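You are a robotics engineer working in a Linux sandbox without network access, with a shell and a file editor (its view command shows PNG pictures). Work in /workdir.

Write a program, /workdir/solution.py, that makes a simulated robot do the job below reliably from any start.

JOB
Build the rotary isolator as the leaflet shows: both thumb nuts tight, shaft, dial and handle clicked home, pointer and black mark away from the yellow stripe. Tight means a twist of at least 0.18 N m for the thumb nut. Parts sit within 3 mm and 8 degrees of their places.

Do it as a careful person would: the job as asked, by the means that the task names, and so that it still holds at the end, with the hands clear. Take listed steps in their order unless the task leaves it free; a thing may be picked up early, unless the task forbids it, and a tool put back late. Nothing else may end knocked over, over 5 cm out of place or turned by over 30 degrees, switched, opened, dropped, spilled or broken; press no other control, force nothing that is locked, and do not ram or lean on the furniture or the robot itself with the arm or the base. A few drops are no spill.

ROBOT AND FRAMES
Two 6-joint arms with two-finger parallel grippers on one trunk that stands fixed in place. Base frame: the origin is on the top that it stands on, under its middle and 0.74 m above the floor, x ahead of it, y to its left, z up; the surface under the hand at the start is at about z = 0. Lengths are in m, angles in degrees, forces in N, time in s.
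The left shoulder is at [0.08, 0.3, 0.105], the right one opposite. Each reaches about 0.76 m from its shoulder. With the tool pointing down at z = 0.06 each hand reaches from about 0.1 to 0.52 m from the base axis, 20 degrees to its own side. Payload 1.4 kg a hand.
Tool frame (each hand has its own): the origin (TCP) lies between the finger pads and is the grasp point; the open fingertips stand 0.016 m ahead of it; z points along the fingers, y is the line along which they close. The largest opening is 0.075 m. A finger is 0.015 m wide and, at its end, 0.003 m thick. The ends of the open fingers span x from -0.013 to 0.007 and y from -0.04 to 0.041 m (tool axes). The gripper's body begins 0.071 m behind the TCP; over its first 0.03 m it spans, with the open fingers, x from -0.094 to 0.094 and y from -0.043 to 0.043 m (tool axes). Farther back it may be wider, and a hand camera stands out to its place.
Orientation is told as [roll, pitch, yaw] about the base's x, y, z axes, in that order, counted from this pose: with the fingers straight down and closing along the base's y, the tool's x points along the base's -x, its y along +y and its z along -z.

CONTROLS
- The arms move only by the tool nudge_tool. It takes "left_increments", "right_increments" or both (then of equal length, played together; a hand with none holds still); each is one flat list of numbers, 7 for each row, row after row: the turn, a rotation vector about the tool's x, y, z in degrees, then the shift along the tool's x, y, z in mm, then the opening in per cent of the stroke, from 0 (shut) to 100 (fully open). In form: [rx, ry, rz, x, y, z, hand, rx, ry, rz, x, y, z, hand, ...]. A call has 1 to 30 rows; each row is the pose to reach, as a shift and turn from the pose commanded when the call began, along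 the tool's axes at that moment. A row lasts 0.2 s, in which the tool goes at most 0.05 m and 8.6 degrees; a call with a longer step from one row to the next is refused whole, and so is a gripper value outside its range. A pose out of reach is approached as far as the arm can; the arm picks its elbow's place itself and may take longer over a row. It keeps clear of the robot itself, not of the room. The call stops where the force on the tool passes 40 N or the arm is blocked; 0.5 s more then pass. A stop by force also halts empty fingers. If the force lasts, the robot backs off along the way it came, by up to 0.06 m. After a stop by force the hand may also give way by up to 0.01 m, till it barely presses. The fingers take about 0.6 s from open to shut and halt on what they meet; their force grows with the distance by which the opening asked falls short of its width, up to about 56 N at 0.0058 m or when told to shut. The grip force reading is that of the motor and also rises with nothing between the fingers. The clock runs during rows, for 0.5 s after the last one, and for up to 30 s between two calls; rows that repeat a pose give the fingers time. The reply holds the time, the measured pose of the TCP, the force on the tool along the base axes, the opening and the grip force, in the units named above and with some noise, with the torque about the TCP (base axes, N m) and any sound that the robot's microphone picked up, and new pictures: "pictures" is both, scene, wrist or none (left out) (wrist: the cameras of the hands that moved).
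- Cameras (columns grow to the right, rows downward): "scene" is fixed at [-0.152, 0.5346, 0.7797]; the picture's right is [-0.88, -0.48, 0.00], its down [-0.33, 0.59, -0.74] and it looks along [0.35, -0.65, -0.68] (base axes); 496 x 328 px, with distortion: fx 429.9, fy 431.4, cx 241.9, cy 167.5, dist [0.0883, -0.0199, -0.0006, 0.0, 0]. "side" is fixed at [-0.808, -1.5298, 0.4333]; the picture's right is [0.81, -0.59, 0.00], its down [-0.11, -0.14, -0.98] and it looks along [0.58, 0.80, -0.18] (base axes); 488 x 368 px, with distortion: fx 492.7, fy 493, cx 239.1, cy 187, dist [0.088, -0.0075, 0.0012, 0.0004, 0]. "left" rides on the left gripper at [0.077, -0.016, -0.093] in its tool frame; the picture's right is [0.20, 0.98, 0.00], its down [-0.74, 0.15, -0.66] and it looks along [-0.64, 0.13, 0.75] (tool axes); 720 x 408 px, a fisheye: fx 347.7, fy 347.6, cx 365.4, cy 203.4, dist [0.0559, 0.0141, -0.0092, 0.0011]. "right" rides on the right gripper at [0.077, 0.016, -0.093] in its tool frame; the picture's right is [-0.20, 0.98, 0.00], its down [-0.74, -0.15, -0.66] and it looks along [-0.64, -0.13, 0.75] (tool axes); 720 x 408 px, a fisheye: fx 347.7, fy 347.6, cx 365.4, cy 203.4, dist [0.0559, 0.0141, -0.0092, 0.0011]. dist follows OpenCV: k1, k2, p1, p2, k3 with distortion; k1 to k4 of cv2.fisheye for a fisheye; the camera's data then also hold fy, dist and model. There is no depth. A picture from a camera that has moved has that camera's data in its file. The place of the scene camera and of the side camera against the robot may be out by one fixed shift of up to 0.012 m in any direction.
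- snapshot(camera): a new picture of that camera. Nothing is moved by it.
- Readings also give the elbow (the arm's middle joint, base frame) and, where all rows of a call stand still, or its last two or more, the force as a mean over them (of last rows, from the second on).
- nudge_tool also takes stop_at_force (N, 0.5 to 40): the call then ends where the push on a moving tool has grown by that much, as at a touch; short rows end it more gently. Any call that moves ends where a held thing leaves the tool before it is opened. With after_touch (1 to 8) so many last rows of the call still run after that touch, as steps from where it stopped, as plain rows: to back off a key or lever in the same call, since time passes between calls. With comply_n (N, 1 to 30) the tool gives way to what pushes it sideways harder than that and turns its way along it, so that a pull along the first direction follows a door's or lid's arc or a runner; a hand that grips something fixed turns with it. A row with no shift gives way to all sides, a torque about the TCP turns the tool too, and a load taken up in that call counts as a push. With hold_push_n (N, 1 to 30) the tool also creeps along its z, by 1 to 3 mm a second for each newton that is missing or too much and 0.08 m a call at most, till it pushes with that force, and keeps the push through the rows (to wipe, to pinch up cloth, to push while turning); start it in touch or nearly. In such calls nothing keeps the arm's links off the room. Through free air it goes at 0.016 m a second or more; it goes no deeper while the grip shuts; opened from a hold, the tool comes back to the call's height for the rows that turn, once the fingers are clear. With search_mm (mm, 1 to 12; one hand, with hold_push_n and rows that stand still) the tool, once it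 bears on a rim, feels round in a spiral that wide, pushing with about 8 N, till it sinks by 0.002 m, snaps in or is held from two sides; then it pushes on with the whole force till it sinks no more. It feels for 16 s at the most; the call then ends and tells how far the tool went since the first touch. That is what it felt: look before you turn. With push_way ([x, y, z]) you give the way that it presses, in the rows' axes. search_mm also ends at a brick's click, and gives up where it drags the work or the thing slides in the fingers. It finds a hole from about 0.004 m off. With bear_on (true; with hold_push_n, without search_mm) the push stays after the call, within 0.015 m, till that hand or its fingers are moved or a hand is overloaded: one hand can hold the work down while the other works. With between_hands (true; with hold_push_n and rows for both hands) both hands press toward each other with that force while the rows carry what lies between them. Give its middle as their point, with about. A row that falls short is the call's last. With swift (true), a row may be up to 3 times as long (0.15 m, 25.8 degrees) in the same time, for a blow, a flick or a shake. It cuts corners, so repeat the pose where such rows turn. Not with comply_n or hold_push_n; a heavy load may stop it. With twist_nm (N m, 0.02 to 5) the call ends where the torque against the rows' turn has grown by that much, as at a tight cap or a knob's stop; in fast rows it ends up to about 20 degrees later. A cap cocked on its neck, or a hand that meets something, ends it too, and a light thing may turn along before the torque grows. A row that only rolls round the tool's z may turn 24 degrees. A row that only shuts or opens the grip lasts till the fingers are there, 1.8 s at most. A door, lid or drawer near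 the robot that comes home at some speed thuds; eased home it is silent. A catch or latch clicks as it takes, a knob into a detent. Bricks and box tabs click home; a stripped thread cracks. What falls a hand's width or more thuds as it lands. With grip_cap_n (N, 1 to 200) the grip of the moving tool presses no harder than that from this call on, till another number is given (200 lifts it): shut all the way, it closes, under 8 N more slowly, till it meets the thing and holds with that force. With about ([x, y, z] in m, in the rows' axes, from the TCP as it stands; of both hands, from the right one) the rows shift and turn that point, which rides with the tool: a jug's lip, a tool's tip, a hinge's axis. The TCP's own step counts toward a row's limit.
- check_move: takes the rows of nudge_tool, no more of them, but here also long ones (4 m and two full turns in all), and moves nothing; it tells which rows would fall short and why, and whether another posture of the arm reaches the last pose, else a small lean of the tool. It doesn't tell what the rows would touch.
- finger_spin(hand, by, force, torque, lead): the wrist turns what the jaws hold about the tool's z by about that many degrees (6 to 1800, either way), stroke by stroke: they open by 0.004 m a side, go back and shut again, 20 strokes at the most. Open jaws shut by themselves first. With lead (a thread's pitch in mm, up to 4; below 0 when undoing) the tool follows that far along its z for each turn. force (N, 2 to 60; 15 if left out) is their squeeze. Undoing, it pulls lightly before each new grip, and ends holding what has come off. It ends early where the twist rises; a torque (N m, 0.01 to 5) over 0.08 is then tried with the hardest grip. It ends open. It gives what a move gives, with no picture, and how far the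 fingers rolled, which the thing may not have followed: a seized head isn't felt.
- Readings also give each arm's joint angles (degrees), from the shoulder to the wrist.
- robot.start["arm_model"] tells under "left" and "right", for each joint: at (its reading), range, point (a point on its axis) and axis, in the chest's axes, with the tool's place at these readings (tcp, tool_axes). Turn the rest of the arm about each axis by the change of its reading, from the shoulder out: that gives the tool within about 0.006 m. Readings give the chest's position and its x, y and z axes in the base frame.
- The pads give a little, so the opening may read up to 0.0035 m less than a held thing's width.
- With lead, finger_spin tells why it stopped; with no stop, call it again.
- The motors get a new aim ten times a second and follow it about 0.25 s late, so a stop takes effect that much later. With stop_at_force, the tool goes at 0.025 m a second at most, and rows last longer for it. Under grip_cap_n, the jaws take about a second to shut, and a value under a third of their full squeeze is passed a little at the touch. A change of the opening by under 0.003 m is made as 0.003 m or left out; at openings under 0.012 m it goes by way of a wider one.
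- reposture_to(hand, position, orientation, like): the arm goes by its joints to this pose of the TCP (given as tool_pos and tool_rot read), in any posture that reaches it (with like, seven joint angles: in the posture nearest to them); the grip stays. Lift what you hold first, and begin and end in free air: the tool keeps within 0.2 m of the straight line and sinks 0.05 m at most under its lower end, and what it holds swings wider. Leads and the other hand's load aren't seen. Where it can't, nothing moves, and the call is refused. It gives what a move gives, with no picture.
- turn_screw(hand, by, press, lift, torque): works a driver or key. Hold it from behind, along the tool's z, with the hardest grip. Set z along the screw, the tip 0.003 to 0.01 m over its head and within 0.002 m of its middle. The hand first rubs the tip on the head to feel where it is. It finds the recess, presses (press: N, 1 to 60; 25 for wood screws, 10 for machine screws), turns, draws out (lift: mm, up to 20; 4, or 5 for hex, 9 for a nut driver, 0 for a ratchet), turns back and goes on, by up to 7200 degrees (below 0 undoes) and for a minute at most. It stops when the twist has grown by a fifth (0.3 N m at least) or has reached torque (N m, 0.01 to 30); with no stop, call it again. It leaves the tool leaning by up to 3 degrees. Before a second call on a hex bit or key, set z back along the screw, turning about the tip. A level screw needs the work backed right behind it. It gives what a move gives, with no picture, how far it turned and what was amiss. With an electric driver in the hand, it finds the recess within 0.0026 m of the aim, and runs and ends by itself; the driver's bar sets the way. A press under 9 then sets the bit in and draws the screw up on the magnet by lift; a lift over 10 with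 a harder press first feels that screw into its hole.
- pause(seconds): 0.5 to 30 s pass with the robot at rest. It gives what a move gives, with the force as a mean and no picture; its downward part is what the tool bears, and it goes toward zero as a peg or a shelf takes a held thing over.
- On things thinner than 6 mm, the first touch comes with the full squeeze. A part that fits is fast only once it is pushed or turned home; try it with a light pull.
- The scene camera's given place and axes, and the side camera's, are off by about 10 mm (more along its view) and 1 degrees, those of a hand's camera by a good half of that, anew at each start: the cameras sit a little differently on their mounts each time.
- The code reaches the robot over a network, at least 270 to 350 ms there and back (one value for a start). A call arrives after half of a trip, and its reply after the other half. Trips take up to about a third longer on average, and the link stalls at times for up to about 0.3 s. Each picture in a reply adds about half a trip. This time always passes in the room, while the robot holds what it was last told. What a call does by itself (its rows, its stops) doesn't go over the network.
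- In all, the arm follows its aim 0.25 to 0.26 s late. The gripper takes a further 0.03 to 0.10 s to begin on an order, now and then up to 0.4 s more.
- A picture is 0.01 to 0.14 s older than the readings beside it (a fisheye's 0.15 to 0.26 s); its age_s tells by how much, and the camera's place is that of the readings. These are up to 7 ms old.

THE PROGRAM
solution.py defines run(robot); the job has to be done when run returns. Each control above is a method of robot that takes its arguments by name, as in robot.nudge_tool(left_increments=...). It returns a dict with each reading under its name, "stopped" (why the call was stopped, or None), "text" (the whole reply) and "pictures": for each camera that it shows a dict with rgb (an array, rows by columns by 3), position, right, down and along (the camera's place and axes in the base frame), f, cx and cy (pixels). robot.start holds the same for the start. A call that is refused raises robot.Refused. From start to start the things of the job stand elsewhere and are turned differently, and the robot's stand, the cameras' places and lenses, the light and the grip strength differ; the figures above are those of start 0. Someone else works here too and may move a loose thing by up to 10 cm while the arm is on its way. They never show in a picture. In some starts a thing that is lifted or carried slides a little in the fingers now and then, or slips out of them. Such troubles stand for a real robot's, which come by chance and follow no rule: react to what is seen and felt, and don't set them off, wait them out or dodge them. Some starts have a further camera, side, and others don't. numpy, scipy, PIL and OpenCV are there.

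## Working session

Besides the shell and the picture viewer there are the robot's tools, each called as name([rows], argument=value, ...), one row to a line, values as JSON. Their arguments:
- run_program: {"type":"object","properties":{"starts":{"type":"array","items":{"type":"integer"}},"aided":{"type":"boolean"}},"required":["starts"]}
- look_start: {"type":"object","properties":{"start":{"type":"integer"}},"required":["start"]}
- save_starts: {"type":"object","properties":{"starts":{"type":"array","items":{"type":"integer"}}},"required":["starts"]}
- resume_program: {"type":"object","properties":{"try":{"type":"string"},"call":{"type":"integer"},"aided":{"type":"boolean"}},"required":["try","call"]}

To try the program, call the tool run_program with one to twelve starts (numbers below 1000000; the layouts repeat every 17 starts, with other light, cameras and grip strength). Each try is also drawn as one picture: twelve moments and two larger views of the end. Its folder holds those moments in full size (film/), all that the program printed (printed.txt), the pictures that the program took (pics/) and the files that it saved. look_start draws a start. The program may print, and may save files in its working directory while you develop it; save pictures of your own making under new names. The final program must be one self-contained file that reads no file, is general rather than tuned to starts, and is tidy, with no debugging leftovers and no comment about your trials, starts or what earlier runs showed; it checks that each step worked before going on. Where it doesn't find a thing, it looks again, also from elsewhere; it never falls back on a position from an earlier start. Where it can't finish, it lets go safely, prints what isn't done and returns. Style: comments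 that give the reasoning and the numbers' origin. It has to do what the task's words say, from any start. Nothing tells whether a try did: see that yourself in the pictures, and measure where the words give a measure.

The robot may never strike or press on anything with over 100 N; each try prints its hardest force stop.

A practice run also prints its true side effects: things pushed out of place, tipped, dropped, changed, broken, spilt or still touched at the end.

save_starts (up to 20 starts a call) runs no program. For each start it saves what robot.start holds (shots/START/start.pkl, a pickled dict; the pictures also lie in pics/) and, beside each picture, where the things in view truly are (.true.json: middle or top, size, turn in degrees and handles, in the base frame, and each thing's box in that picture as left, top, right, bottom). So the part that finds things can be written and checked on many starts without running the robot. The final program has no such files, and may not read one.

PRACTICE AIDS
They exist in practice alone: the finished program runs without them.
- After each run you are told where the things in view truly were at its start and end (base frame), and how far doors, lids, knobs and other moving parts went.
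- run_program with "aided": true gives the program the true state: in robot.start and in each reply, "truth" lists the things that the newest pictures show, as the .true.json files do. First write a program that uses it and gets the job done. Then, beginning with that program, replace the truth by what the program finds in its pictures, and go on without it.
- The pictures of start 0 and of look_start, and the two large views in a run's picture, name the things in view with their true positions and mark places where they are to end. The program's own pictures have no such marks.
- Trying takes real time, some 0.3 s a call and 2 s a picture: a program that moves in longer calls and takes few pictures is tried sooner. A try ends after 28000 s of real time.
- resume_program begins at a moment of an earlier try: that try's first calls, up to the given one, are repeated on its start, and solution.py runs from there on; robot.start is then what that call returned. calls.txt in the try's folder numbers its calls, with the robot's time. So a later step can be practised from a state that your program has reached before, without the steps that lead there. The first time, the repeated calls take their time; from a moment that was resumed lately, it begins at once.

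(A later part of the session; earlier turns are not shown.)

```bash
cd /workdir; cat dev/src/d_picture.py
```

```text
# --------------------------------------------------------------------------- pictures

class Lens:
    """OpenCV's fisheye model of a hand camera."""

    def __init__(self, data):
        self.focal, self.centre = np.array([data["f"], data["fy"]]), np.array([data["cx"], data["cy"]])
        self.k, self.size = np.array(data["dist"]), np.array(data["rgb"].shape[1::-1])

    def stretch(self, angle):
        a2, k = angle * angle, self.k
        return 1 + a2 * (k[0] + a2 * (k[1] + a2 * (k[2] + a2 * k[3])))

    def project(self, points):
        radius = np.hypot(points[..., 0], points[..., 1]) + 1e-9
        angle = np.minimum(np.arctan2(radius, points[..., 2]), 1.5)
        return points[..., :2] * (angle * self.stretch(angle) / radius)[..., None] * self.focal + self.centre

    def rays(self, pixels):
        flat = (np.asarray(pixels, float) - self.centre) / self.focal
        angle = radius = norm(flat) + 1e-9
        for _ in range(6):
            angle = radius / self.stretch(angle)
        return np.concatenate([flat * (np.sin(angle) / radius)[..., None], np.cos(angle)[..., None]], -1)

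    def shows(self, pixels, border=3):
        return ((pixels > border) & (pixels < self.size - 1 - border)).all(-1)


# A colour is the logarithms of red/green, blue/green and brightness, less those of the table
# nearby, which takes out light and colour cast.  Listed are middle and spread of each paint.
COLOURS = {
    "white": ((0.20, 0.15, 0.15), (0.14, 0.14, 0.35)), "grey": ((0.17, 0.18, -0.15), (0.14, 0.14, 0.35)),
    "black": ((0.17, 0.16, -1.00), (0.16, 0.16, 0.45)), "ink": ((0.30, 0.10, -0.70), (0.25, 0.25, 0.80)),
    "brown": ((0.60, -0.10, -0.60), (0.22, 0.22, 0.50)), "red": ((1.15, 0.15, -0.55), (0.50, 0.20, 0.55)),
    "orange": ((0.75, -0.75, -0.30), (0.28, 0.45, 0.55)), "copper": ((0.75, -0.60, -0.40), (0.35, 0.45, 0.70)),
    "blue": ((-0.10, 0.40, -0.25), (0.18, 0.18, 0.45)), "yellow": ((0.35, -0.80, -0.20), (0.20, 0.40, 0.50)),
    "rivet": ((0.25, 0.10, 0.10), (0.20, 0.20, 0.60)), "brass": ((0.40, -0.50, -0.50), (0.30, 0.40, 0.80)),
}
PAD = 70                                        # pixels round the maps, for shifted look-ups
EDGE_WAYS = 8


def sample(image, pixels, how=cv2.INTER_LINEAR):
    pixels = pixels.astype(np.float32)
    return cv2.remap(image, pixels[..., 0], pixels[..., 1], how, borderMode=cv2.BORDER_REPLICATE)


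class Picture:
    """A hand camera's picture with maps of its colours and of its edges by direction."""

    def __init__(self, data):
        self.lens, self.rgb = Lens(data), data["rgb"].astype(np.float32)
        smooth = cv2.GaussianBlur(self.rgb, (0, 0), 0.8)
        logs = np.log(smooth + 12)
        tint, light = logs[..., ::2] - logs[..., 1:2], logs.mean(2)
        # Under any cast the table has some 20 % more green than it has red and blue.
        green = (tint.sum(2) < -0.2) & (np.abs(tint[..., 0] - tint[..., 1]) < 0.45) & (light > 4.3)
        tint -= np.median(tint[green], axis=0) if green.sum() > 500 else -0.2
        self.table = (norm(tint) < 0.11) & (light > 3.9)
        weight = cv2.resize(self.table.astype(np.float32), None, fx=0.125, fy=0.125, interpolation=cv2.INTER_AREA)
        lit = cv2.resize(light * self.table, weight.shape[::-1], interpolation=cv2.INTER_AREA)
        usual = lit.sum() / (weight.sum() + 1e-6)
        nearby = (cv2.GaussianBlur(lit, (0, 0), 4) + 0.02 * usual) / (cv2.GaussianBlur(weight, (0, 0), 4) + 0.02)
        self.colours = np.dstack([tint, light - cv2.resize(nearby, light.shape[::-1])])
        gx, gy = cv2.Sobel(smooth, -1, 1, 0) / 8, cv2.Sobel(smooth, -1, 0, 1) / 8
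        xx, xy, yy = (gx * gx).sum(2), (gx * gy).sum(2), (gy * gy).sum(2)
        self.layers = {}
        ways = np.arange(EDGE_WAYS) * np.pi / EDGE_WAYS
        across = [np.sqrt(np.maximum(c * c * xx + 2 * c * s * xy + s * s * yy, 0))
                  for c, s in zip(np.cos(ways).tolist(), np.sin(ways).tolist())]
        for k in range(EDGE_WAYS):
            sharp = cv2.dilate(np.maximum(across[k] - across[k - EDGE_WAYS // 2], 0), np.ones((2, 2)))
            self.layers[k] = np.pad(sharp / (sharp + 5), PAD, constant_values=0.2)

    def likeness(self, colour):
        """How well each pixel matches a paint, 0 to 1."""
        if colour not in self.layers:
            middle, spread = np.float32(COLOURS[colour])
            off = (((self.colours - middle) / spread) ** 2).sum(2)
            self.layers[colour] = np.pad(~self.table / (1 + (off / 3) ** 2), PAD, constant_values=0.3)
        return self.layers[colour][PAD:-PAD, PAD:-PAD]

    def look_up(self, keys, pixels, shifts):
        """Mean of the named maps at the pixels, for each shift of them all."""
        width = self.rgb.shape[1] + 2 * PAD
        cells, moves = (pixels.round().astype(int) + PAD) @ [1, width], shifts @ [1, width]
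        total = np.zeros(len(shifts))
        for key in np.unique(keys).tolist():
            if key not in self.layers:
                self.likeness(key)
            total += self.layers[key].ravel()[cells[keys == key, None] + moves].sum(0)
        return total / max(len(keys), 1)

    def edges_near(self, pixels, normals, reach):
        """Offset along each normal to the likeliest edge within reach, and its contrast."""
        steps = np.arange(-reach - 1.5, reach + 1.51, 0.5)
        line = pixels[:, None] + steps[:, None] * normals[:, None]
        beside = normals[:, None, ::-1] * [-1, 1]
        profile = sum(sample(self.rgb, line + a * beside, cv2.INTER_CUBIC) for a in (-1.5, -0.5, 0.5, 1.5)) / 4
        slope = norm(profile[:, 3:] + profile[:, 2:-1] - profile[:, 1:-2] - profile[:, :-3]) / 2
        steps = (steps[3:] + steps[:-3]) / 2
        peak = (slope[:, 1:-1] >= slope[:, 2:]) & (slope[:, 1:-1] > slope[:, :-2])
        merit = peak * np.sqrt(slope[:, 1:-1]) * np.exp(-0.5 * (steps[1:-1] / (0.6 * reach)) ** 2)
        best, row = merit.argmax(1) + 1, np.arange(len(pixels))
        a, b, c = slope[row, best - 1], slope[row, best], slope[row, best + 1]
        found = merit.max(1) > 0
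        return found * (steps[best] + 0.25 * (a - c) / np.minimum(a - 2 * b + c, -1e-6)), found * b


class Sight:
    """What a picture should show of a shape that stands at `view` in the camera's frame.
    `hidden` tells which points of that frame other things cover."""

    def __init__(self, picture, shape, view, hidden, most=500):
        self.picture, self.shape, self.view, self.hidden = picture, shape, view, hidden
        eye = invert(view)[:3, 3]
        edges, skin = shape.edges_seen_from(eye), shape.skin_seen_from(eye)
        skin = skin[shape.skin_colours[skin] != "steel"]        # steel mirrors what is round it
        edges = edges[::len(edges) // most + 1]
        skin = skin[shape.marked[skin] | (np.arange(len(skin)) % (2 * len(skin) // most + 1) == 0)]
        points = place(view, np.vstack([shape.points[edges], shape.skin[skin]]))
        clear = picture.lens.shows(picture.lens.project(points))
        clear[clear] = ~hidden(points[clear])
        self.edges, self.skin = edges[clear[:len(edges)]], skin[clear[len(edges):]]
        self.share, self.shows_marks = len(self.edges) / max(len(edges), 1), shape.marked[self.skin].sum() > 3

    def outline(self, view):
        """Edge points in the camera's frame, their pixels and the edges' normals there."""
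        points = place(view, self.shape.points[self.edges])
        pixels = self.picture.lens.project(points)
        way = self.picture.lens.project(points + 0.1 * self.shape.ways[self.edges] @ view[:3, :3].T) - pixels
        return points, pixels, way[:, ::-1] * [1, -1] / (norm(way)[:, None] + 1e-9)

    def merits(self, view, shifts):
        """Agreement of edges, of the body's colour and of the marks, for each shift in pixels."""
        picture, shape, limit = self.picture, self.shape, self.picture.lens.size - 1
        _, pixels, normals = self.outline(view)
        ways = (np.arctan2(normals[:, 1], normals[:, 0]) * EDGE_WAYS / np.pi).round().astype(int) % EDGE_WAYS
        edges = picture.look_up(ways, pixels.clip(0, limit), shifts)
        pixels = picture.lens.project(place(view, shape.skin[self.skin])).clip(0, limit)
        colours, marked = shape.skin_colours[self.skin], shape.marked[self.skin]
        body = picture.look_up(colours[~marked], pixels[~marked], shifts)
        marks = picture.look_up(colours[marked], pixels[marked], shifts) if self.shows_marks else 0.8 * body
        return edges, body, marks

    def slide(self, view, reach):
        """The best of the views shifted across the picture by up to `reach` pixels, with its merit."""
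        best, reach = np.zeros(2, int), min(int(reach), PAD - 5)
        for span, step in ((reach, 3), (2, 1)) if reach > 6 else ((reach, 1),):
            line = np.arange(-(span // step), span // step + 1) * step
            shifts = best + np.stack(np.meshgrid(line, line), -1).reshape(-1, 2)
            edges, body, marks = self.merits(view, shifts)
            merit = 0.5 * edges + 0.35 * body + 0.15 * marks
            best = shifts[merit.argmax()]
        middle = self.outline(view)[1].mean(0)
        a, b = self.picture.lens.rays([middle, middle + best])
        moved = pose(at=(b - a) * norm(place(view, self.shape.points[self.edges]).mean(0))) @ view
        return merit.max(), moved

    def rates(self, view, points, pixels, directions):
        """Motion of the pixels along these directions for each part of a twist of the shape."""
        project = self.picture.lens.project
        pull = np.stack([((project(points + 0.01 * a) - pixels) * directions).sum(1) / 0.01 for a in view[:3, :3].T], 1)
        return np.c_[pull, np.cross(self.shape.points[self.edges], pull)]


class Fit:
    """A pose fitted to the edges of a picture, from `start`, drawn toward `expected` as the
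    covariance says.  `offset` and `noise` are what the edges alone tell, against `expected`."""

    def __init__(self, sight, start, expected, covariance, reaches=(5, 4, 3, 2, 2)):
        view, stiffness = start, np.linalg.inv(covariance)
        self.merit = self.edge_merit = self.body_merit = self.mark_merit = 0.0
        for turn, reach in enumerate(reaches):
            if turn in (0, 3):
                sight = Sight(sight.picture, sight.shape, view, sight.hidden)
            if len(sight.edges) < 15:
                return
            points, pixels, normals = sight.outline(view)
            off, contrast = sight.picture.edges_near(pixels, normals, reach)
            rates, lone = sight.rates(view, points, pixels, normals), self.lone(pixels, normals)
            trust, scale = lone * contrast ** 2 / (contrast ** 2 + 50), max(0.35, reach / 5)
            offset, step = untwist(invert(expected) @ view), np.zeros(6)
            for _ in range(4):
                weight = trust / (1 + ((off - rates @ step) / scale) ** 2) / (2 * scale) ** 2
                information, pull = (rates.T * weight) @ rates, (rates.T * weight) @ off
                step = np.linalg.solve(information + stiffness, pull - stiffness @ offset)
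            view = view @ twist(step)
        loose = np.linalg.inv(information + np.diag(spreads(100, 60) ** -2))
        self.view, self.sight = view, sight
        self.offset = offset + step + loose @ (pull - information @ step)
        # Errors along one edge go together, and the shapes are true to about 0.1 mm.
        ray = view[:3, :3].T @ view[:3, 3]
        self.noise = 3 * loose + np.diag(spreads(0.08, 0.15) ** 2)
        self.noise[:3, :3] += np.outer(ray, ray) * 0.003 ** 2
        self.edge_merit = (trust * np.exp(-(off - rates @ step) ** 2)).sum() / max(lone.sum(), 1)
        _, self.body_merit, self.mark_merit = (m[0] for m in sight.merits(view, np.zeros((1, 2), int)))
        self.merit = 0.5 * self.edge_merit + 0.3 * self.body_merit + 0.2 * self.mark_merit

    @staticmethod
    def lone(pixels, normals):
        """Edge points with no parallel edge so near that the two would blur into one."""
        a, b = cKDTree(pixels).query_pairs(4.0, output_type="ndarray").T
        apart = np.abs(((pixels[a] - pixels[b]) * normals[a]).sum(1))
        beside = np.abs(((pixels[a] - pixels[b]) * normals[b]).sum(1))
        close = (np.abs((normals[a] * normals[b]).sum(1)) > 0.95) & (np.minimum(apart, beside) > 0.7) & (apart < 2.3)
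        out = np.ones(len(pixels), bool)
        out[a[close]] = out[b[close]] = False
        return out


class FingerOutline:
    """The edges of the open fingers that their own camera sees, as measured in pictures; they
    stand in for a Shape, to find where the camera sits on the hand."""

    LINES = (((5.1, 0, 16), (5.6, 3, 17.2)), ((5.6, 3, 17.2), (5.8, 7.8, -11)), ((5.8, 7.8, -11), (6, 21.8, -45)),
             ((5.1, 0, 16), (6.3, 3.15, -50)), ((5.1, 0, 16), (-6.7, 0.3, 16)),
             ((-6.7, 0.3, 16), (-28.7, 1, -9)), ((-28.7, 1, -9), (-52.3, 2.8, -35)))

    def __init__(self, opening):
        lines = [(np.array(line) + [0, opening / 2 - 0.3, 0]) * [1, s, 1] for line in self.LINES for s in (1, -1)]
        rows = [(p, (b - a) / norm(b - a)) for a, b in lines for p in along(a, b, 2.0)]
        self.points, self.ways = map(np.array, zip(*rows))
        self.skin = np.array([(5.7, s * (opening / 2 + 3.5), z) for z in range(-30, 0, 3) for s in (1, -1)])
        self.skin_colours, self.marked = np.full(len(self.skin), "black"), np.zeros(len(self.skin), bool)

    def edges_seen_from(self, eye):
        return np.arange(len(self.points))

    def skin_seen_from(self, eye):
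        return np.arange(len(self.skin))
```

```bash
cd /workdir; cat dev/src/e_world.py
```

```text
# --------------------------------------------------------------------------- what is where

class Belief:
    """A Kalman filter over the arms' errors and the things' poses.  The values stay with their
    owners; a pose is corrected by a twist in its own frame."""

    def __init__(self):
        self.covariance, self.slots = np.zeros((0, 0)), {}

    def add(self, owner, name, spread):
        size = len(self.covariance)
        self.slots[owner, name] = np.arange(size, size + len(spread))
        self.covariance = np.pad(self.covariance, (0, len(spread)))
        self.loosen(owner, name, np.diag(spread ** 2))

    def loosen(self, owner, name, more, keep=1.0):
        """Keep this share of what ties a value down, and add to its uncertainty."""
        slots = self.slots[owner, name]
        self.covariance[slots] *= keep
        self.covariance[:, slots] *= keep
        self.covariance[np.ix_(slots, slots)] += more

    def turn(self, owner, name, by):
        """Tell a pose's uncertainty anew after its frame has been turned."""
        slots, change = self.slots[owner, name], adjoint(invert(by))
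        self.covariance[slots] = change @ self.covariance[slots]
        self.covariance[:, slots] = self.covariance[:, slots] @ change.T

    def rates(self, parts):
        """A measurement's dependence on all values, from its dependence on some."""
        out = np.zeros((6, len(self.covariance)))
        for key, block in parts.items():
            out[:, self.slots[key]] = block
        return out

    def spread_of(self, rates):
        return rates @ self.covariance @ rates.T

    def surprise(self, rates, offset, noise):
        return offset @ np.linalg.solve(self.spread_of(rates) + noise, offset)

    def correct(self, rates, offset, noise):
        gain = np.linalg.solve(self.spread_of(rates) + noise, rates @ self.covariance).T
        self.covariance -= gain @ rates @ self.covariance
        self.covariance = (self.covariance + self.covariance.T) / 2
        change = gain @ offset
        for (owner, name), slots in self.slots.items():
            value = getattr(owner, name)
            if value is not None:
                setattr(owner, name, value + change[slots] if value.ndim == 1 else value @ twist(change[slots]))


class Thing:
    """A part or an obstacle.  Its pose counts from its parent: the table (None), the arm that
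    holds it, or the base that it is built onto.  A thing not found has no pose."""

    def __init__(self, kind, shape, at=None):
        self.kind, self.shape, self.pose = kind, shape, at
        self.parent, self.seen, self.misses = None, 0, 0
        self.last = np.zeros(3)                 # where it was before it went missing

    @property
    def world(self):
        if self.parent is None:
            return self.pose
        return (self.parent.tool if isinstance(self.parent, Arm) else self.parent.world) @ self.pose

    @property
    def middle(self):
        return place(self.world, self.shape.middle[None])[0]


def upright_spread(at, mm, degrees):
    """Covariance of a pose whose spreads are told along the world's axes."""
    axes = np.kron(np.eye(2), at[:3, :3].T)
    return axes @ np.diag(spreads(mm, degrees) ** 2) @ axes.T


def match(sight, expected, covariance, start=None):
    """Fit a shape whose pose is only roughly known.  Its outline is first slid over the picture,
    at each size and turn that the covariance allows and that would move it by some pixels."""
    start = expected if start is None else start
    points, pixels, _ = sight.outline(start)
    root = np.linalg.cholesky(covariance)
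    moves = np.stack([sight.rates(start, points, pixels, way) @ root for way in np.eye(2)])
    drift = moves.mean(1, keepdims=True)
    _, warps, ways = np.linalg.svd((moves - drift).reshape(-1, 6) / len(pixels) ** 0.5, full_matrices=False)
    counts = np.minimum(warps[:3] // 1.2, (4, 2, 1))
    reach = 3 + 3 * norm(drift).max()
    tries = []
    for amounts in itertools.product(*(np.arange(-n, n + 1) * 2.4 / (n + 0.5) for n in counts)):
        view = start @ twist(root @ (np.array(amounts) @ ways[:3]))
        was, now = (place(v, sight.shape.points[sight.edges]).mean(0) for v in (start, view))
        tries.append(sight.slide(pose(at=was * norm(now) / norm(was) - now) @ view, reach))
    tries.sort(key=lambda t: -t[0])
    return max((Fit(sight, view, expected, 2 * covariance) for _, view in tries[:2]), key=lambda f: f.merit)


PARTS = ["base", "shaft", "brown deck", "black deck", "grey deck", "end plate", "dial", "handle",
         "cam", "cam", "cam", "bridge", "bridge", "bridge", "nut", "nut"]
# By how much a part may be turned about its upright axis and still be the same.
PERIOD = {"shaft": np.pi, "cam": np.pi, "bridge": np.pi, "end plate": np.pi, "nut": np.pi / 6}
# Turns that leave a part's outline the same, so that only its marks tell them apart.
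LIKE_TURNS = {"base": 2, "brown deck": 2, "black deck": 2, "grey deck": 2, "handle": 2, "dial": 4}
# What a search goes by: a part's main paint, the height of that paint and its narrow width.
PAINT = {"base": ("blue", 6, 90), "shaft": ("white", 5, 20), "brown deck": ("brown", 10, 56),
         "black deck": ("black", 10, 56), "grey deck": ("grey", 10, 56), "end plate": ("white", 6, 56),
         "dial": ("orange", 24, 56), "handle": ("red", 15, 38), "cam": ("white", 8, 19),
         "bridge": ("copper", 6, 10), "nut": ("black", 9, 26)}
GOOD_FIT = 0.55                                 # true fits have a merit of 0.6 to 0.95

CELL = 3.0                                      # the chart of the table
CHART = np.stack(np.meshgrid(np.arange(-200, 800, CELL), np.arange(-850, 700, CELL), [0.0]), -1)[:, :, 0]
# The leaflet is an A-frame 420 wide and 265 high that leans back by 193 from its front edge.
LEAFLET = Solids([[(x, y, z) for x in (-210, 210) for y, z in ((0, 0), (193, 0), (193, 265), (180, 265))]])
FINGER_OUTLINE_OPENING = 70.0


class World:
    """What the hand cameras have found out about the things, the table and the arms."""

    def __init__(self, robot):
        self.arms = [Arm(robot, "right"), Arm(robot, "left")]
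        self.things = [Thing(kind, SHAPES[kind]) for kind in PARTS]
        self.base, self.leaflet = self.things[0], None
        self.belief, self.glimpses, self.fences = Belief(), [], np.zeros((0, 3))
        self.table = np.zeros(CHART.shape[:2], bool)
        for arm in self.arms:
            # Readings are 2 to 6 degrees and some millimetres off, the camera 6 mm and half a degree.
            self.belief.add(arm, "errors", np.r_[[2.5 * DEG] * 6, 0.004, 0.004, 0.012, 0.012, spreads(8, 1.2)])
            self.belief.add(arm, "mount", spreads((4.5, 4.5, 7), 0.45))
            self.belief.add(arm, "rest", spreads(*self.REST))
            arm.finger_fits = 0
        for thing in self.things:
            self.belief.add(thing, "pose", spreads(1, 1))

    REST = (1.1, 0.32)                          # mm and degrees that the error model leaves over

    def put(self, thing, parent, at, mm, degrees):
        """Give a thing a new parent and pose, known this well along the parent's axes."""
        thing.parent, thing.pose, thing.misses = parent, at, 0
        self.belief.loosen(thing, "pose", upright_spread(at, mm, degrees), keep=0)

    def found(self):
        return [t for t in self.things if t.pose is not None]

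    def missing(self):
        return [t for t in self.things if t.pose is None]

    # ---- following known things

    def expect(self, arm, thing):
        """A thing's pose in the arm's camera, and how that depends on the filter's values."""
        in_hand = thing.pose if thing.parent is arm else invert(arm.tool) @ thing.world
        view = invert(arm.mount) @ in_hand
        parts = {(thing, "pose"): np.eye(6), (arm, "mount"): -adjoint(invert(view))}
        if thing.parent is not arm:
            parts[arm, "rest"] = -adjoint(invert(in_hand))
            parts[arm, "errors"] = parts[arm, "rest"] @ arm.sensitivity()
        if thing.parent is self.base:
            parts[self.base, "pose"] = adjoint(invert(thing.pose))
        return view, self.belief.rates(parts)

    def cover(self, arm, but=None, grow=0.4):
        """A test of which points of the camera's frame the fingers or other things hide."""
        camera = arm.tool @ arm.mount
        others = [(t.shape, invert(t.world) @ camera) for t in self.found() if t is not but]
        if self.leaflet is not None:
            others.append((LEAFLET, invert(self.leaflet) @ camera))

        def hidden(points):
            out = fingers_hide(arm.mount[:3, 3], place(arm.mount, points), arm.opening, 1.0)
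            rays = points / norm(points)[:, None]
            for shape, into in others:
                middle = (shape.middle - into[:3, 3]) @ into[:3, :3]
                near = np.flatnonzero(~out & (middle @ middle - (rays @ middle) ** 2 < (shape.radius + 2) ** 2))
                if len(near):
                    # Ending the sight lines short keeps things that only touch from hiding each other.
                    ends = points[near] - 4 * grow * rays[near]
                    out[near] = shape.hides(into[:3, 3], place(into, ends), grow)
            return out
        return hidden

    def take_in(self, arm, data):
        """Use a new picture: let the arm's leftover error fade with the way moved, learn the
        camera's mount from the fingers, and correct every known thing in view."""
        picture = Picture(data)
        kept = np.exp(-norm(arm.q - arm.q_looked) / 0.8) * 0.99
        arm.rest, arm.q_looked = twist(untwist(arm.rest) * kept), arm.q
        self.belief.loosen(arm, "rest", np.diag(spreads(*self.REST) ** 2) * (1 - kept ** 2), kept)
        if arm.finger_fits < 2 and arm.opening > FINGER_OUTLINE_OPENING:
            self.find_mount(arm, picture)
        self.fits = {}
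        for thing in sorted(self.found(), key=lambda t: (t.parent is not arm, -t.shape.radius)):
            if thing.parent is arm or not isinstance(thing.parent, Arm):
                self.follow(arm, picture, thing)
        return picture

    def find_mount(self, arm, picture):
        view = invert(arm.mount)
        rates = self.belief.rates({(arm, "mount"): -adjoint(arm.mount)})
        sight = Sight(picture, FingerOutline(arm.opening), view, lambda p: np.zeros(len(p), bool))
        fit = match(sight, view, self.belief.spread_of(rates))
        self.log("fingers", arm.side, fit)
        if fit.edge_merit > 0.5:
            self.belief.correct(rates, fit.offset, fit.noise)
            arm.finger_fits += 1

    def follow(self, arm, picture, thing):
        view, rates = self.expect(arm, thing)
        middle = place(view, thing.shape.middle[None])[0]
        if norm(middle) > 520 or middle[2] < 0:
            return
        sight = Sight(picture, thing.shape, view, self.cover(arm, thing))
        if len(sight.edges) < 25 or sight.share < (0.2 if thing.parent or thing is self.base else 0.55):
            return
        doubt = self.belief.spread_of(rates) + np.diag(spreads(0.2, 0.3) ** 2)
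        fit = match(sight, view, doubt)
        turn = self.better_turn(thing, fit)
        if turn:
            thing.pose = thing.pose @ shift(yaw=turn)
            self.belief.turn(thing, "pose", shift(yaw=turn))
            view, rates = self.expect(arm, thing)
            fit = Fit(sight, fit.view @ shift(yaw=turn), view, 2 * self.belief.spread_of(rates))
        surprise = self.belief.surprise(rates, fit.offset, fit.noise) if fit.merit else np.inf
        self.log(thing.kind, arm.side, fit, surprise, sight.share)
        if fit.merit > GOOD_FIT and fit.edge_merit > 0.55 and surprise < 45:
            self.belief.correct(rates, fit.offset, fit.noise)
            self.fits[thing], thing.misses = fit, 0
            thing.seen += 1
        elif sight.share > 0.6 and np.trace(doubt[:3, :3]) < 12 ** 2:
            thing.misses += 1

    @staticmethod
    def better_turn(thing, fit):
        """The turn of a loose part, if any, at which its marks fit clearly better."""
        count = LIKE_TURNS.get(thing.kind, 1)
        if thing.parent is not None or count == 1 or fit.edge_merit < 0.45:
            return 0
        merits = []
        for k in range(count):
            view = fit.view @ shift(yaw=k * 2 * np.pi / count)
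            sight = Sight(fit.sight.picture, thing.shape, view, fit.sight.hidden)
            edges, _, marks = sight.merits(view, np.zeros((1, 2), int))
            merits.append(edges[0] + marks[0] if sight.shows_marks else np.nan)
        if np.isnan(merits[0]) or np.nanmax(merits) < merits[0] + 0.2:
            return 0
        return np.nanargmax(merits) * 2 * np.pi / count

    def refind(self, arm, picture, thing, mm, degrees):
        """Try a thing that a picture did not confirm once more, as if it had shifted this far."""
        if thing not in self.fits:
            before = self.belief.covariance.copy()
            self.belief.loosen(thing, "pose", np.diag(spreads(mm, degrees) ** 2))
            self.follow(arm, picture, thing)
            if thing not in self.fits:
                self.belief.covariance = before
        return thing in self.fits

    # ---- finding things

    def charted(self, arm, camera, z=0.0):
        """Pixels of the chart's cells at this height, and which of them the camera has in view."""
        points = place(invert(camera), CHART + [0, 0, z])
        pixels, reach = arm.lens.project(points), norm(points)
        return pixels, arm.lens.shows(pixels) & (reach < 650) & (camera[2, 3] > 0.42 * reach)

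    def finger_mask(self, arm):
        mask = np.zeros(arm.lens.size[::-1], np.uint8)
        for corners, side in itertools.product(FINGER.corner_sets, (1, -1)):
            points = place(invert(arm.mount), (corners + [0, arm.opening / 2, 0]) * [1, side, 1])
            cv2.fillConvexPoly(mask, cv2.convexHull(arm.lens.project(points).astype(np.int32)), 1)
        return cv2.dilate(mask, np.ones((13, 13)))

    def leads(self, arm, picture, kind):
        """Places on the table where a patch of the kind's paint lies, ringed by bare table."""
        paint, height, width = PAINT[kind]
        pixels, shown = self.charted(arm, arm.tool @ arm.mount, height)
        shown &= sample(self.finger_mask(arm), pixels, cv2.INTER_NEAREST) == 0
        likeness = picture.likeness(paint)
        if kind == "base":
            likeness = np.maximum(likeness, 0.6 * picture.likeness("black"))
        patch = cv2.GaussianBlur(sample(likeness.astype(np.float32), pixels) * shown, (0, 0), 0.33 * width / CELL)
        bare = np.where(shown, sample(picture.table.astype(np.float32), pixels), np.float32(0.5))
        size = np.ptp(SHAPES[kind].corners[:, :2], axis=0).max() / CELL
        ring = cv2.GaussianBlur(bare, (0, 0), size)
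        merit = patch * np.minimum(ring / 0.55, 1) ** 2
        shown &= norm(CHART - (arm.tool @ arm.mount)[:3, 3]) < 520
        rows, columns = np.nonzero((merit == cv2.dilate(merit, np.ones((int(size), int(size))))) & (merit > 0.2) & shown)
        spots = CHART[rows, columns][np.argsort(-merit[rows, columns])]
        taken = [t for t in self.found() if not isinstance(t.parent, Arm)]
        for shape, at in [(t.shape, t.world) for t in taken] + [(LEAFLET, self.leaflet)]:
            if at is not None:
                spots = spots[shape.distance(place(invert(at), spots + [0, 0, 3])) > 6]
        return spots[:6]

    @staticmethod
    def ringed(fit):
        """Whether bare table shows round a part, as it does not round a drawing on the leaflet."""
        picture, shape = fit.sight.picture, fit.sight.shape
        ring = place(fit.view, shape.ring[~shape.hides(invert(fit.view)[:3, 3], shape.ring, 1.5)])
        pixels = picture.lens.project(ring[~fit.sight.hidden(ring)])
        columns, rows = pixels[picture.lens.shows(pixels)].astype(int).T
        return picture.table[rows, columns].sum() > 0.5 * len(rows)

    def try_at(self, arm, picture, thing, spot):
        """Best fit of a thing standing about at the spot, at any turn; returns fit and pose."""
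        into, hidden = invert(arm.tool @ arm.mount), self.cover(arm, thing)
        period, step = PERIOD.get(thing.kind, 2 * np.pi), 12 * DEG if thing.shape.radius > 35 else 15 * DEG
        reach = (6 + 0.3 * thing.shape.radius) * arm.lens.focal[0] / norm(place(into, spot[None])[0])
        tries = []
        for yaw in np.arange(0, period - 1e-6, step):
            at = shift(*spot[:2], yaw=yaw)
            sight = Sight(picture, thing.shape, into @ at, hidden, most=200)
            if sight.share > 0.6 and len(sight.edges) > 20:
                tries.append((*sight.slide(into @ at, reach), at))
        results = []
        for merit, view, at in sorted(tries, key=lambda t: -t[0])[:3]:
            if merit > 0.3:
                foot = (invert(into) @ view)[:3, 3]
                at[:2, 3] = (foot - (foot - invert(into)[:3, 3]) * foot[2] / (foot[2] - invert(into)[2, 3]))[:2]
                self.put(thing, None, at, (4, 4, 0.15), (0.1, 0.1, 7))
                view, rates = self.expect(arm, thing)
                sight = Sight(picture, thing.shape, view, hidden)
                if len(sight.edges) > 20:
                    # The lead came from this very picture, so only size and tilt are in doubt.
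                    sure = self.belief.spread_of(rates)
                    across = np.c_[np.cross(view[:3, :3].T @ view[:3, 3] / norm(view[:3, 3]), np.eye(3)), np.zeros((3, 3))]
                    sure -= sure @ across.T @ np.linalg.solve(across @ sure @ across.T + 16 * np.eye(3), across @ sure)
                    results.append((match(sight, view, sure), at))
        thing.pose = None
        return max(results, key=lambda r: r[0].merit, default=(None, None))

    def search(self, arm, picture):
        """Look in a picture for the things that are missing."""
        kinds = list(dict.fromkeys(t.kind for t in self.missing()))
        for kind in kinds:
            for spot in self.leads(arm, picture, kind):
                thing = next((t for t in self.missing() if t.kind == kind), None)
                if thing is None:
                    break
                fit, at = self.try_at(arm, picture, thing, spot)
                if fit is None:
                    continue
                self.log("new " + kind, arm.side, fit, spot=spot)
                if fit.merit > GOOD_FIT + 0.1 and fit.edge_merit > 0.66 and fit.sight.share > 0.6 and self.ringed(fit):
                    self.put(thing, None, at, (60, 60, 0.15), (0.1, 0.1, 30))
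                    self.belief.correct(self.expect(arm, thing)[1], fit.offset, fit.noise)
                    self.fits[thing], thing.seen = fit, 1

    def glimpse(self, arm, picture, anew=True):
        """Chart a picture's bare table; while the calibration is young, all earlier ones anew."""
        clear = self.finger_mask(arm) == 0
        self.glimpses.append((arm, arm.q, (clear * (1 + picture.table)).astype(np.uint8)))
        if anew:
            self.table, self.viewed = np.zeros((2,) + CHART.shape[:2], bool)
        for arm, q, mask in self.glimpses[0 if anew else -1:]:
            pixels, shown = self.charted(arm, arm.tool_at(q) @ invert(arm.rest) @ arm.mount)
            state = sample(mask, pixels, cv2.INTER_NEAREST) * shown
            self.viewed |= state > 0
            self.table |= cv2.morphologyEx((state == 2).astype(np.uint8), cv2.MORPH_OPEN, np.ones((9, 9))) > 0
        # The table is convex and the arms stand on it.  Beyond its edges walls and cupboards may
        # rise, so the edges are fences, except those behind the robot.
        hull = ConvexHull(np.vstack([CHART[self.table], [a.shoulder for a in self.arms]])[:, :2])
        self.fences = hull.equations[hull.equations[:, 0] > -0.35]
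        self.on_table = (CHART[::2, ::2, :2] @ hull.equations[:, :2].T + hull.equations[:, 2]).max(2) < -15

    def find_leaflet(self):
        """The leaflet is a 420 mm front edge with bare table before it and none behind."""
        covered = (self.viewed & ~self.table)[::2, ::2] & self.on_table
        chart = covered.astype(np.float32) - self.table[::2, ::2]
        x, y = np.meshgrid(*[np.arange(-45, 46) * 2 * CELL] * 2)
        best = (0.0,)
        for yaw in np.arange(-180, 180, 2) * DEG:
            u, v = x * np.cos(yaw) + y * np.sin(yaw), y * np.cos(yaw) - x * np.sin(yaw)
            behind = (np.abs(u) < 210) & (v > 0) & (v < 70)
            before = (np.abs(u) < 250) & (v < 0) & (v > -40)
            beside = (np.abs(u) > 210) & (np.abs(u) < 260) & (v > 0) & (v < 25)
            template = (behind / behind.sum() - (before | beside) / (before | beside).sum()).astype(np.float32)
            merit = cv2.filter2D(chart, -1, template, borderType=cv2.BORDER_CONSTANT)
            row, column = np.unravel_index(merit.argmax(), merit.shape)
            best = max(best, (merit[row, column], *CHART[2 * row, 2 * column, :2], yaw))
        self.log("leaflet", None, None, best)
        if best[0] > 1.1:                       # 2 is a perfect match, and 1 one side of it
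            self.leaflet = shift(best[1], best[2], yaw=best[3])

    def log(self, *a, **k):
        pass
```

```bash
cd /workdir; cat dev/src/f_moves.py
```

```text
# --------------------------------------------------------------------------- moving about

FAR = 30.0                                      # gaps beyond this are not worked out
LINK_RADIUS = 48.0
SPOTS = CHART[::12, ::12].reshape(-1, 3)
# The robot's own fixtures: the camera pole at the origin, and each arm's plate and column.
FIXTURES = Solids([np.vstack([raised(oval(105, sides=8), 0, 60), raised(oval(70, x=-60, sides=8), 450)])]
                  + [raised(outline, 0, top) for y in (-300, 300)
                     for outline, top in ((rect(76, 204, 60, y), 6), (oval(100, x=60, y=y, sides=8), 130))])


class Trouble(Exception):
    """A step did not work; the state of things has been noted, so it can be tried anew."""


class Mover(World):
    """Plans and makes moves that keep clear of everything known."""

    def __init__(self, robot):
        super().__init__(robot)
        self.robot, self.surveyed = robot, False
        self.random = np.random.default_rng(0)
        # Postures with the hand up and its camera looking down, to choose views and detours from.
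        low, high = np.array([[-125, -50, 40, -20, 30, -115], [125, 60, 150, 85, 150, 115]]) * DEG
        for arm in self.arms:
            q = self.random.uniform(low, high, (100000, 6))
            tool = arm.tool_at(q)
            camera = tool @ arm.mount
            arm.park = arm.home
            arm.postures = q[(camera[:, 2, 2] < -0.72) & (camera[:, 2, 3] < 370) & (tool[:, 2, 3] > 110)]
        for arm in self.arms:
            self.glimpse(arm, self.take_in(arm, robot.start["pictures"][arm.side]))

    def other(self, arm):
        return self.arms[arm is self.arms[0]]

    @staticmethod
    def links(arm, q):
        """Points along upper arm, forearm and wrist."""
        pivots = place(arm.foot, arm.chain(arm.true_joints(q))[1])
        share = np.array([0.25, 0.5, 0.75, 1.0])[:, None]
        return np.concatenate([pivots[..., i, None, :] * (1 - share) + pivots[..., i + 1, None, :] * share
                               for i in range(1, 5)], -2)

    @staticmethod
    def hand_gap(in_hand, shape, opening):
        """Gap between the gripper and a shape at each of these poses in the tool's frame."""
        gap = np.full(len(in_hand), FAR)
        near = hand_distance(place(in_hand, shape.middle[None])[:, 0], opening) < shape.radius + FAR
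        if near.any():
            tips = hand_points(opening)
            tips = tips[tips[:, 2] > -12]
            gap[near] = np.minimum(hand_distance(place(in_hand[near], shape.hull_points), opening).min(1),
                                   shape.distance(place(invert(in_hand[near]), tips)).min(1))
        return np.minimum(gap, FAR)

    @staticmethod
    def part_gap(poses, shape, other):
        """Gap between a shape at each of these poses in another's frame, and that other."""
        gap = np.full(len(poses), FAR)
        near = other.distance(place(poses, shape.middle[None])[:, 0]) < shape.radius + FAR
        if near.any():
            gap[near] = np.minimum(other.distance(place(poses[near], shape.hull_points)).min(1),
                                   shape.distance(place(invert(poses[near]), other.hull_points)).min(1))
        return np.minimum(gap, FAR)

    def room_gap(self, arm, q, opening, load=None, parked=False):
        """Gap of the arm to the robot, the leaflet and the fences, less 10 mm for what these
        coarse shapes and charts may be off.  The other arm counts as it stands, or as parked."""
        hand = hand_points(opening)[::3]
        if load is not None:
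            hand = np.vstack([hand, place(load[1], load[0].hull_points[::6])])
        hand, links = place(arm.tool_at(q), hand), self.links(arm, q)
        other = self.other(arm)
        stands = other.park if parked else other.q
        theirs = cKDTree(np.vstack([self.links(other, stands), place(other.tool_at(stands), hand_points(STROKE)[::3])]))
        gaps = [FIXTURES.distance(hand).min(1) + 7,
                norm(hand[:, :, None] - links[:, None, :4]).min((1, 2)) - LINK_RADIUS,
                theirs.query(hand[:, ::4])[0].min(1) - LINK_RADIUS, theirs.query(links)[0].min(1) - 2 * LINK_RADIUS]
        for points, radius in ((hand, 0), (links, LINK_RADIUS)):
            gaps.append(-(points[..., :2] @ self.fences[:, :2].T + self.fences[:, 2]).max((1, 2)) - radius)
            if self.leaflet is not None:
                gaps.append(LEAFLET.distance(place(invert(self.leaflet), points)).min(1) - radius)
        if not self.surveyed:
            # Until the table is known, stay over the height of any part and near the shoulder.
            gaps += [hand[..., 2].min(1) - 105, 380 - norm(hand[..., :2] - arm.shoulder[:2]).max(1)]
        return np.min(gaps, axis=0) - 10

    def things_gap(self, tools, opening, ignore=(), load=None):
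        """Gap of the gripper, and of its load (shape, pose in hand), to the things."""
        gap = np.full(len(tools), FAR)
        for thing in self.found():
            if thing not in ignore and not isinstance(thing.parent, Arm):
                at = thing.world
                gap = np.minimum(gap, self.hand_gap(invert(tools) @ at, thing.shape, opening))
                if load is not None:
                    gap = np.minimum(gap, self.part_gap(invert(at) @ tools @ load[1], load[0], thing.shape))
        return gap

    def gap(self, arm, q):
        """Gap of the arm as it is, with what it holds, to everything."""
        load = arm.held and (arm.held.shape, arm.held.pose)
        tools, lowest = arm.tool_at(q), hand_points(arm.opening)
        if load:
            lowest = np.vstack([lowest, place(load[1], load[0].corners)])
        return np.min([self.room_gap(arm, q, arm.opening, load), self.things_gap(tools, arm.opening, (), load),
                       place(tools, lowest)[..., 2].min(1)], axis=0)

    def route(self, arm, goal, start=None, margin=14.0):
        """Corners of a free way to a posture, or None.  It goes straight in the joints if it
        can, else up, across and down, else round by some raised posture."""
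        start = arm.q if start is None else start
        ends = np.array([start, goal])
        end_gaps, end_places = self.gap(arm, ends), arm.tool_at(ends)[:, :3, 3]
        known = {}

        def free(a, b):
            key = a.tobytes() + b.tobytes()
            if key not in known:
                q = arm.between(a, b, pace=0.4)
                # Near either end the way may be as narrow as it is there.
                away = norm(arm.tool_at(q)[:, None, :3, 3] - end_places)
                needed = np.minimum((end_gaps - 1.5 + 0.1 * np.maximum(away - 30, 0)).min(1), margin)
                known[key] = all((self.gap(arm, q[k::3]) >= needed[k::3]).all() for k in range(min(3, len(q))))
            return known[key]

        def raised_by(q, height):
            return arm.solve(shift(z=height) @ arm.tool_at(q), q, turn_weight=20.0)[0] if height else q

        heights = (0, 25, 55, 90, 130)
        outs, ins = ([raised_by(q, h) for h in heights] for q in ends)
        pairs = sorted(itertools.product(range(len(heights)), repeat=2), key=sum)
        ways = [[outs[i], ins[j]] for i, j in pairs]
        detours = arm.postures[np.argsort(norm(arm.postures - start) + norm(arm.postures - goal))[:300]]
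        detours = detours[self.gap(arm, detours) > margin][::3][:25]
        ways += [[outs[i], via, ins[j]] for i, j in ((1, 1), (3, 1), (1, 3), (3, 3), (0, 0)) for via in detours]
        for way in ways:
            corners = [start] + way + [goal]
            corners = [start] + [b for a, b in zip(corners, corners[1:]) if a is not b and norm(a - b) > 0]
            if all(free(a, b) for a, b in zip(corners, corners[1:])) and self.allowed(arm, corners):
                return corners
        return None

    def allowed(self, arm, corners):
        """Whether the robot's own check passes the way; it is asked only near the robot."""
        q = np.vstack([arm.between(a, b) for a, b in zip(corners, corners[1:])] or corners)
        hand = place(arm.tool_at(q), BODY_POINTS)
        if min(norm(hand[..., :2] - spot).min() for spot in (arm.shoulder[:2], np.zeros(2))) > 125:
            return True
        rows = arm.rows(arm.chain(q[::-(len(q) // 30 + 1)][::-1])[0])
        for last, turn in zip(rows[:, :3], rows[1:, :3]):
            if norm(turn - last) > 180:         # go on past half a turn rather than flip over
                turn *= 1 - 360 / norm(turn)
        try:
            reply = self.robot.check_move(**{f"{arm.side}_increments": rows.round(3).ravel().tolist()})
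        except self.robot.Refused:
            return True
        self.log("check", None, None, reply["text"][:200])
        return "every row is in reach" in reply["text"]

    def follow_route(self, arm, corners, look=False, **options):
        """Go along the corners, resting a row at each so that the lagging arm does not cut it."""
        legs = [arm.between(a, b) for a, b in zip(corners, corners[1:])] or [corners[0][None]]
        path = np.vstack([np.vstack([leg, leg[-1:]]) for leg in legs])
        return self.step(arm, path, look=look, **options)

    def step(self, arm, path, look=False, still=0, **options):
        """Run a path, with a picture at its end if asked; that has to wait for the arm to rest."""
        if not arm.play(path, max(still, 2 * look), look, **options):
            raise Trouble(f"the {arm.side} arm was stopped: {arm.reply['stopped']}")
        if look:
            return self.take_in(arm, arm.reply["pictures"][arm.side])

    def look(self, arm):
        return self.step(arm, arm.q[None], look=True)

    def rest(self, arm):
        """Park an arm out of the other's way."""
        if norm(arm.q - arm.park) > 3 * DEG:
            corners = self.route(arm, arm.park)
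            if corners:
                self.follow_route(arm, corners)

    def choose_park(self, arm):
        """A raised posture on the arm's own side, well clear of everything."""
        choice = np.vstack([arm.home, arm.postures])
        hand = place(arm.tool_at(choice), BODY_POINTS)
        aside = (hand[..., 1] * np.sign(arm.shoulder[1])).min(1) > 210
        choice = choice[aside & (norm(hand[..., :2] - arm.shoulder[:2]).min(1) > 130)]
        arm.park = choice[np.argmax(np.minimum(self.gap(arm, choice), 28) - norm(choice - arm.home))]

    def view(self, arm, spots, worth, farthest=460.0):
        """Take a picture from the posture that shows most of what the spots are worth.
        Returns it and which spots it shows."""
        tools = arm.tool_at(arm.postures)
        cameras = tools @ arm.mount
        points = place(invert(cameras), spots)
        reach = norm(points)
        shown = (arm.lens.shows(arm.lens.project(points), 45) & (reach < farthest)
                 & (cameras[:, 2:3, 3] > 0.62 * reach))
        mask = cv2.dilate(self.finger_mask(arm), np.ones((41, 41)))
        shown &= sample(mask, arm.lens.project(points), cv2.INTER_NEAREST) == 0
        merit = (shown * (1.3 - 0.6 * reach / farthest)) @ worth * (1 - 0.05 * norm(arm.postures - arm.q))
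        order = np.argsort(-merit)
        for group in np.array_split(order, 10):
            group = group[(merit[group] > 0) & (self.gap(arm, arm.postures[group]) > 18)]
            for i in group[:3]:
                corners = self.route(arm, arm.postures[i])
                if corners:
                    return self.follow_route(arm, corners, look=True), shown[i]
        return None, None

    def survey(self, wanted, worth, arms, pictures):
        """Look over the table until `wanted()` holds, each time at what is worth most of the
        SPOTS; their worth falls as they are seen."""
        nearer = np.argmin([norm(SPOTS - arm.shoulder) for arm in self.arms], axis=0)
        own = {arm: nearer == i for i, arm in enumerate(self.arms)}
        arm = arms[0]
        for _ in range(pictures):
            if wanted():
                break
            beyond = (SPOTS[:, :2] @ self.fences[:, :2].T + self.fences[:, 2]).max(1) > 100
            arm = max(arms, key=lambda a: (worth * ~beyond)[own[a]].sum() * (2 if a is arm else 1))
            if self.surveyed:
                self.rest(self.other(arm))
            keep = worth > 0.01 * worth.max()
            picture, shown = self.view(arm, SPOTS[keep], (worth * np.where(beyond, 0.3, 1))[keep])
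            if picture is None:
                worth[own[arm]] *= 0.3
                continue
            worth[np.flatnonzero(keep)[shown]] *= 0.12
            self.drop_doubtful()
            self.search(arm, picture)
            self.glimpse(arm, picture, anew=not self.surveyed)
        return wanted()

    def within_reach(self):
        """Worth of the SPOTS for a search of the whole table."""
        reach = np.min([norm(SPOTS - arm.shoulder) for arm in self.arms], axis=0)
        return np.clip((620 - reach) / 150, 0, 1) * np.clip((SPOTS[:, 0] + 80) / 160, 0, 1)

    def explore(self):
        """Find the leaflet and the parts.  One arm goes first: the other stays where it is until
        the leaflet, which may stand right beside it, is on the chart."""
        worth = self.within_reach()
        for pictures in (6, 2, 2):
            self.survey(lambda: False, worth, self.arms[:1], pictures)
            self.find_leaflet()
            if self.leaflet is not None:
                break
        self.survey(lambda: False, worth, self.arms[::-1], 3)
        self.survey(lambda: not self.missing() and all(t.seen > 1 for t in self.things if t.shape.radius > 40),
                    worth, self.arms[::-1], 10)
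        self.find_leaflet()
        self.surveyed = True
        for arm in self.arms:
            self.choose_park(arm)

    def look_for(self, wanted, around):
        """Search round a place, then everywhere."""
        near = np.exp(-0.5 * (norm(SPOTS - around * [1, 1, 0]) / 80) ** 2)
        return self.survey(wanted, near, self.arms, 4) or self.survey(wanted, self.within_reach(), self.arms, 12)

    def drop_doubtful(self, misses=2):
        """A loose thing that pictures fail to show where it should be is missing again."""
        for thing in self.found():
            if thing.parent is None and thing.misses >= min(misses, thing.seen):
                thing.last, thing.pose = thing.pose[:3, 3], None
```

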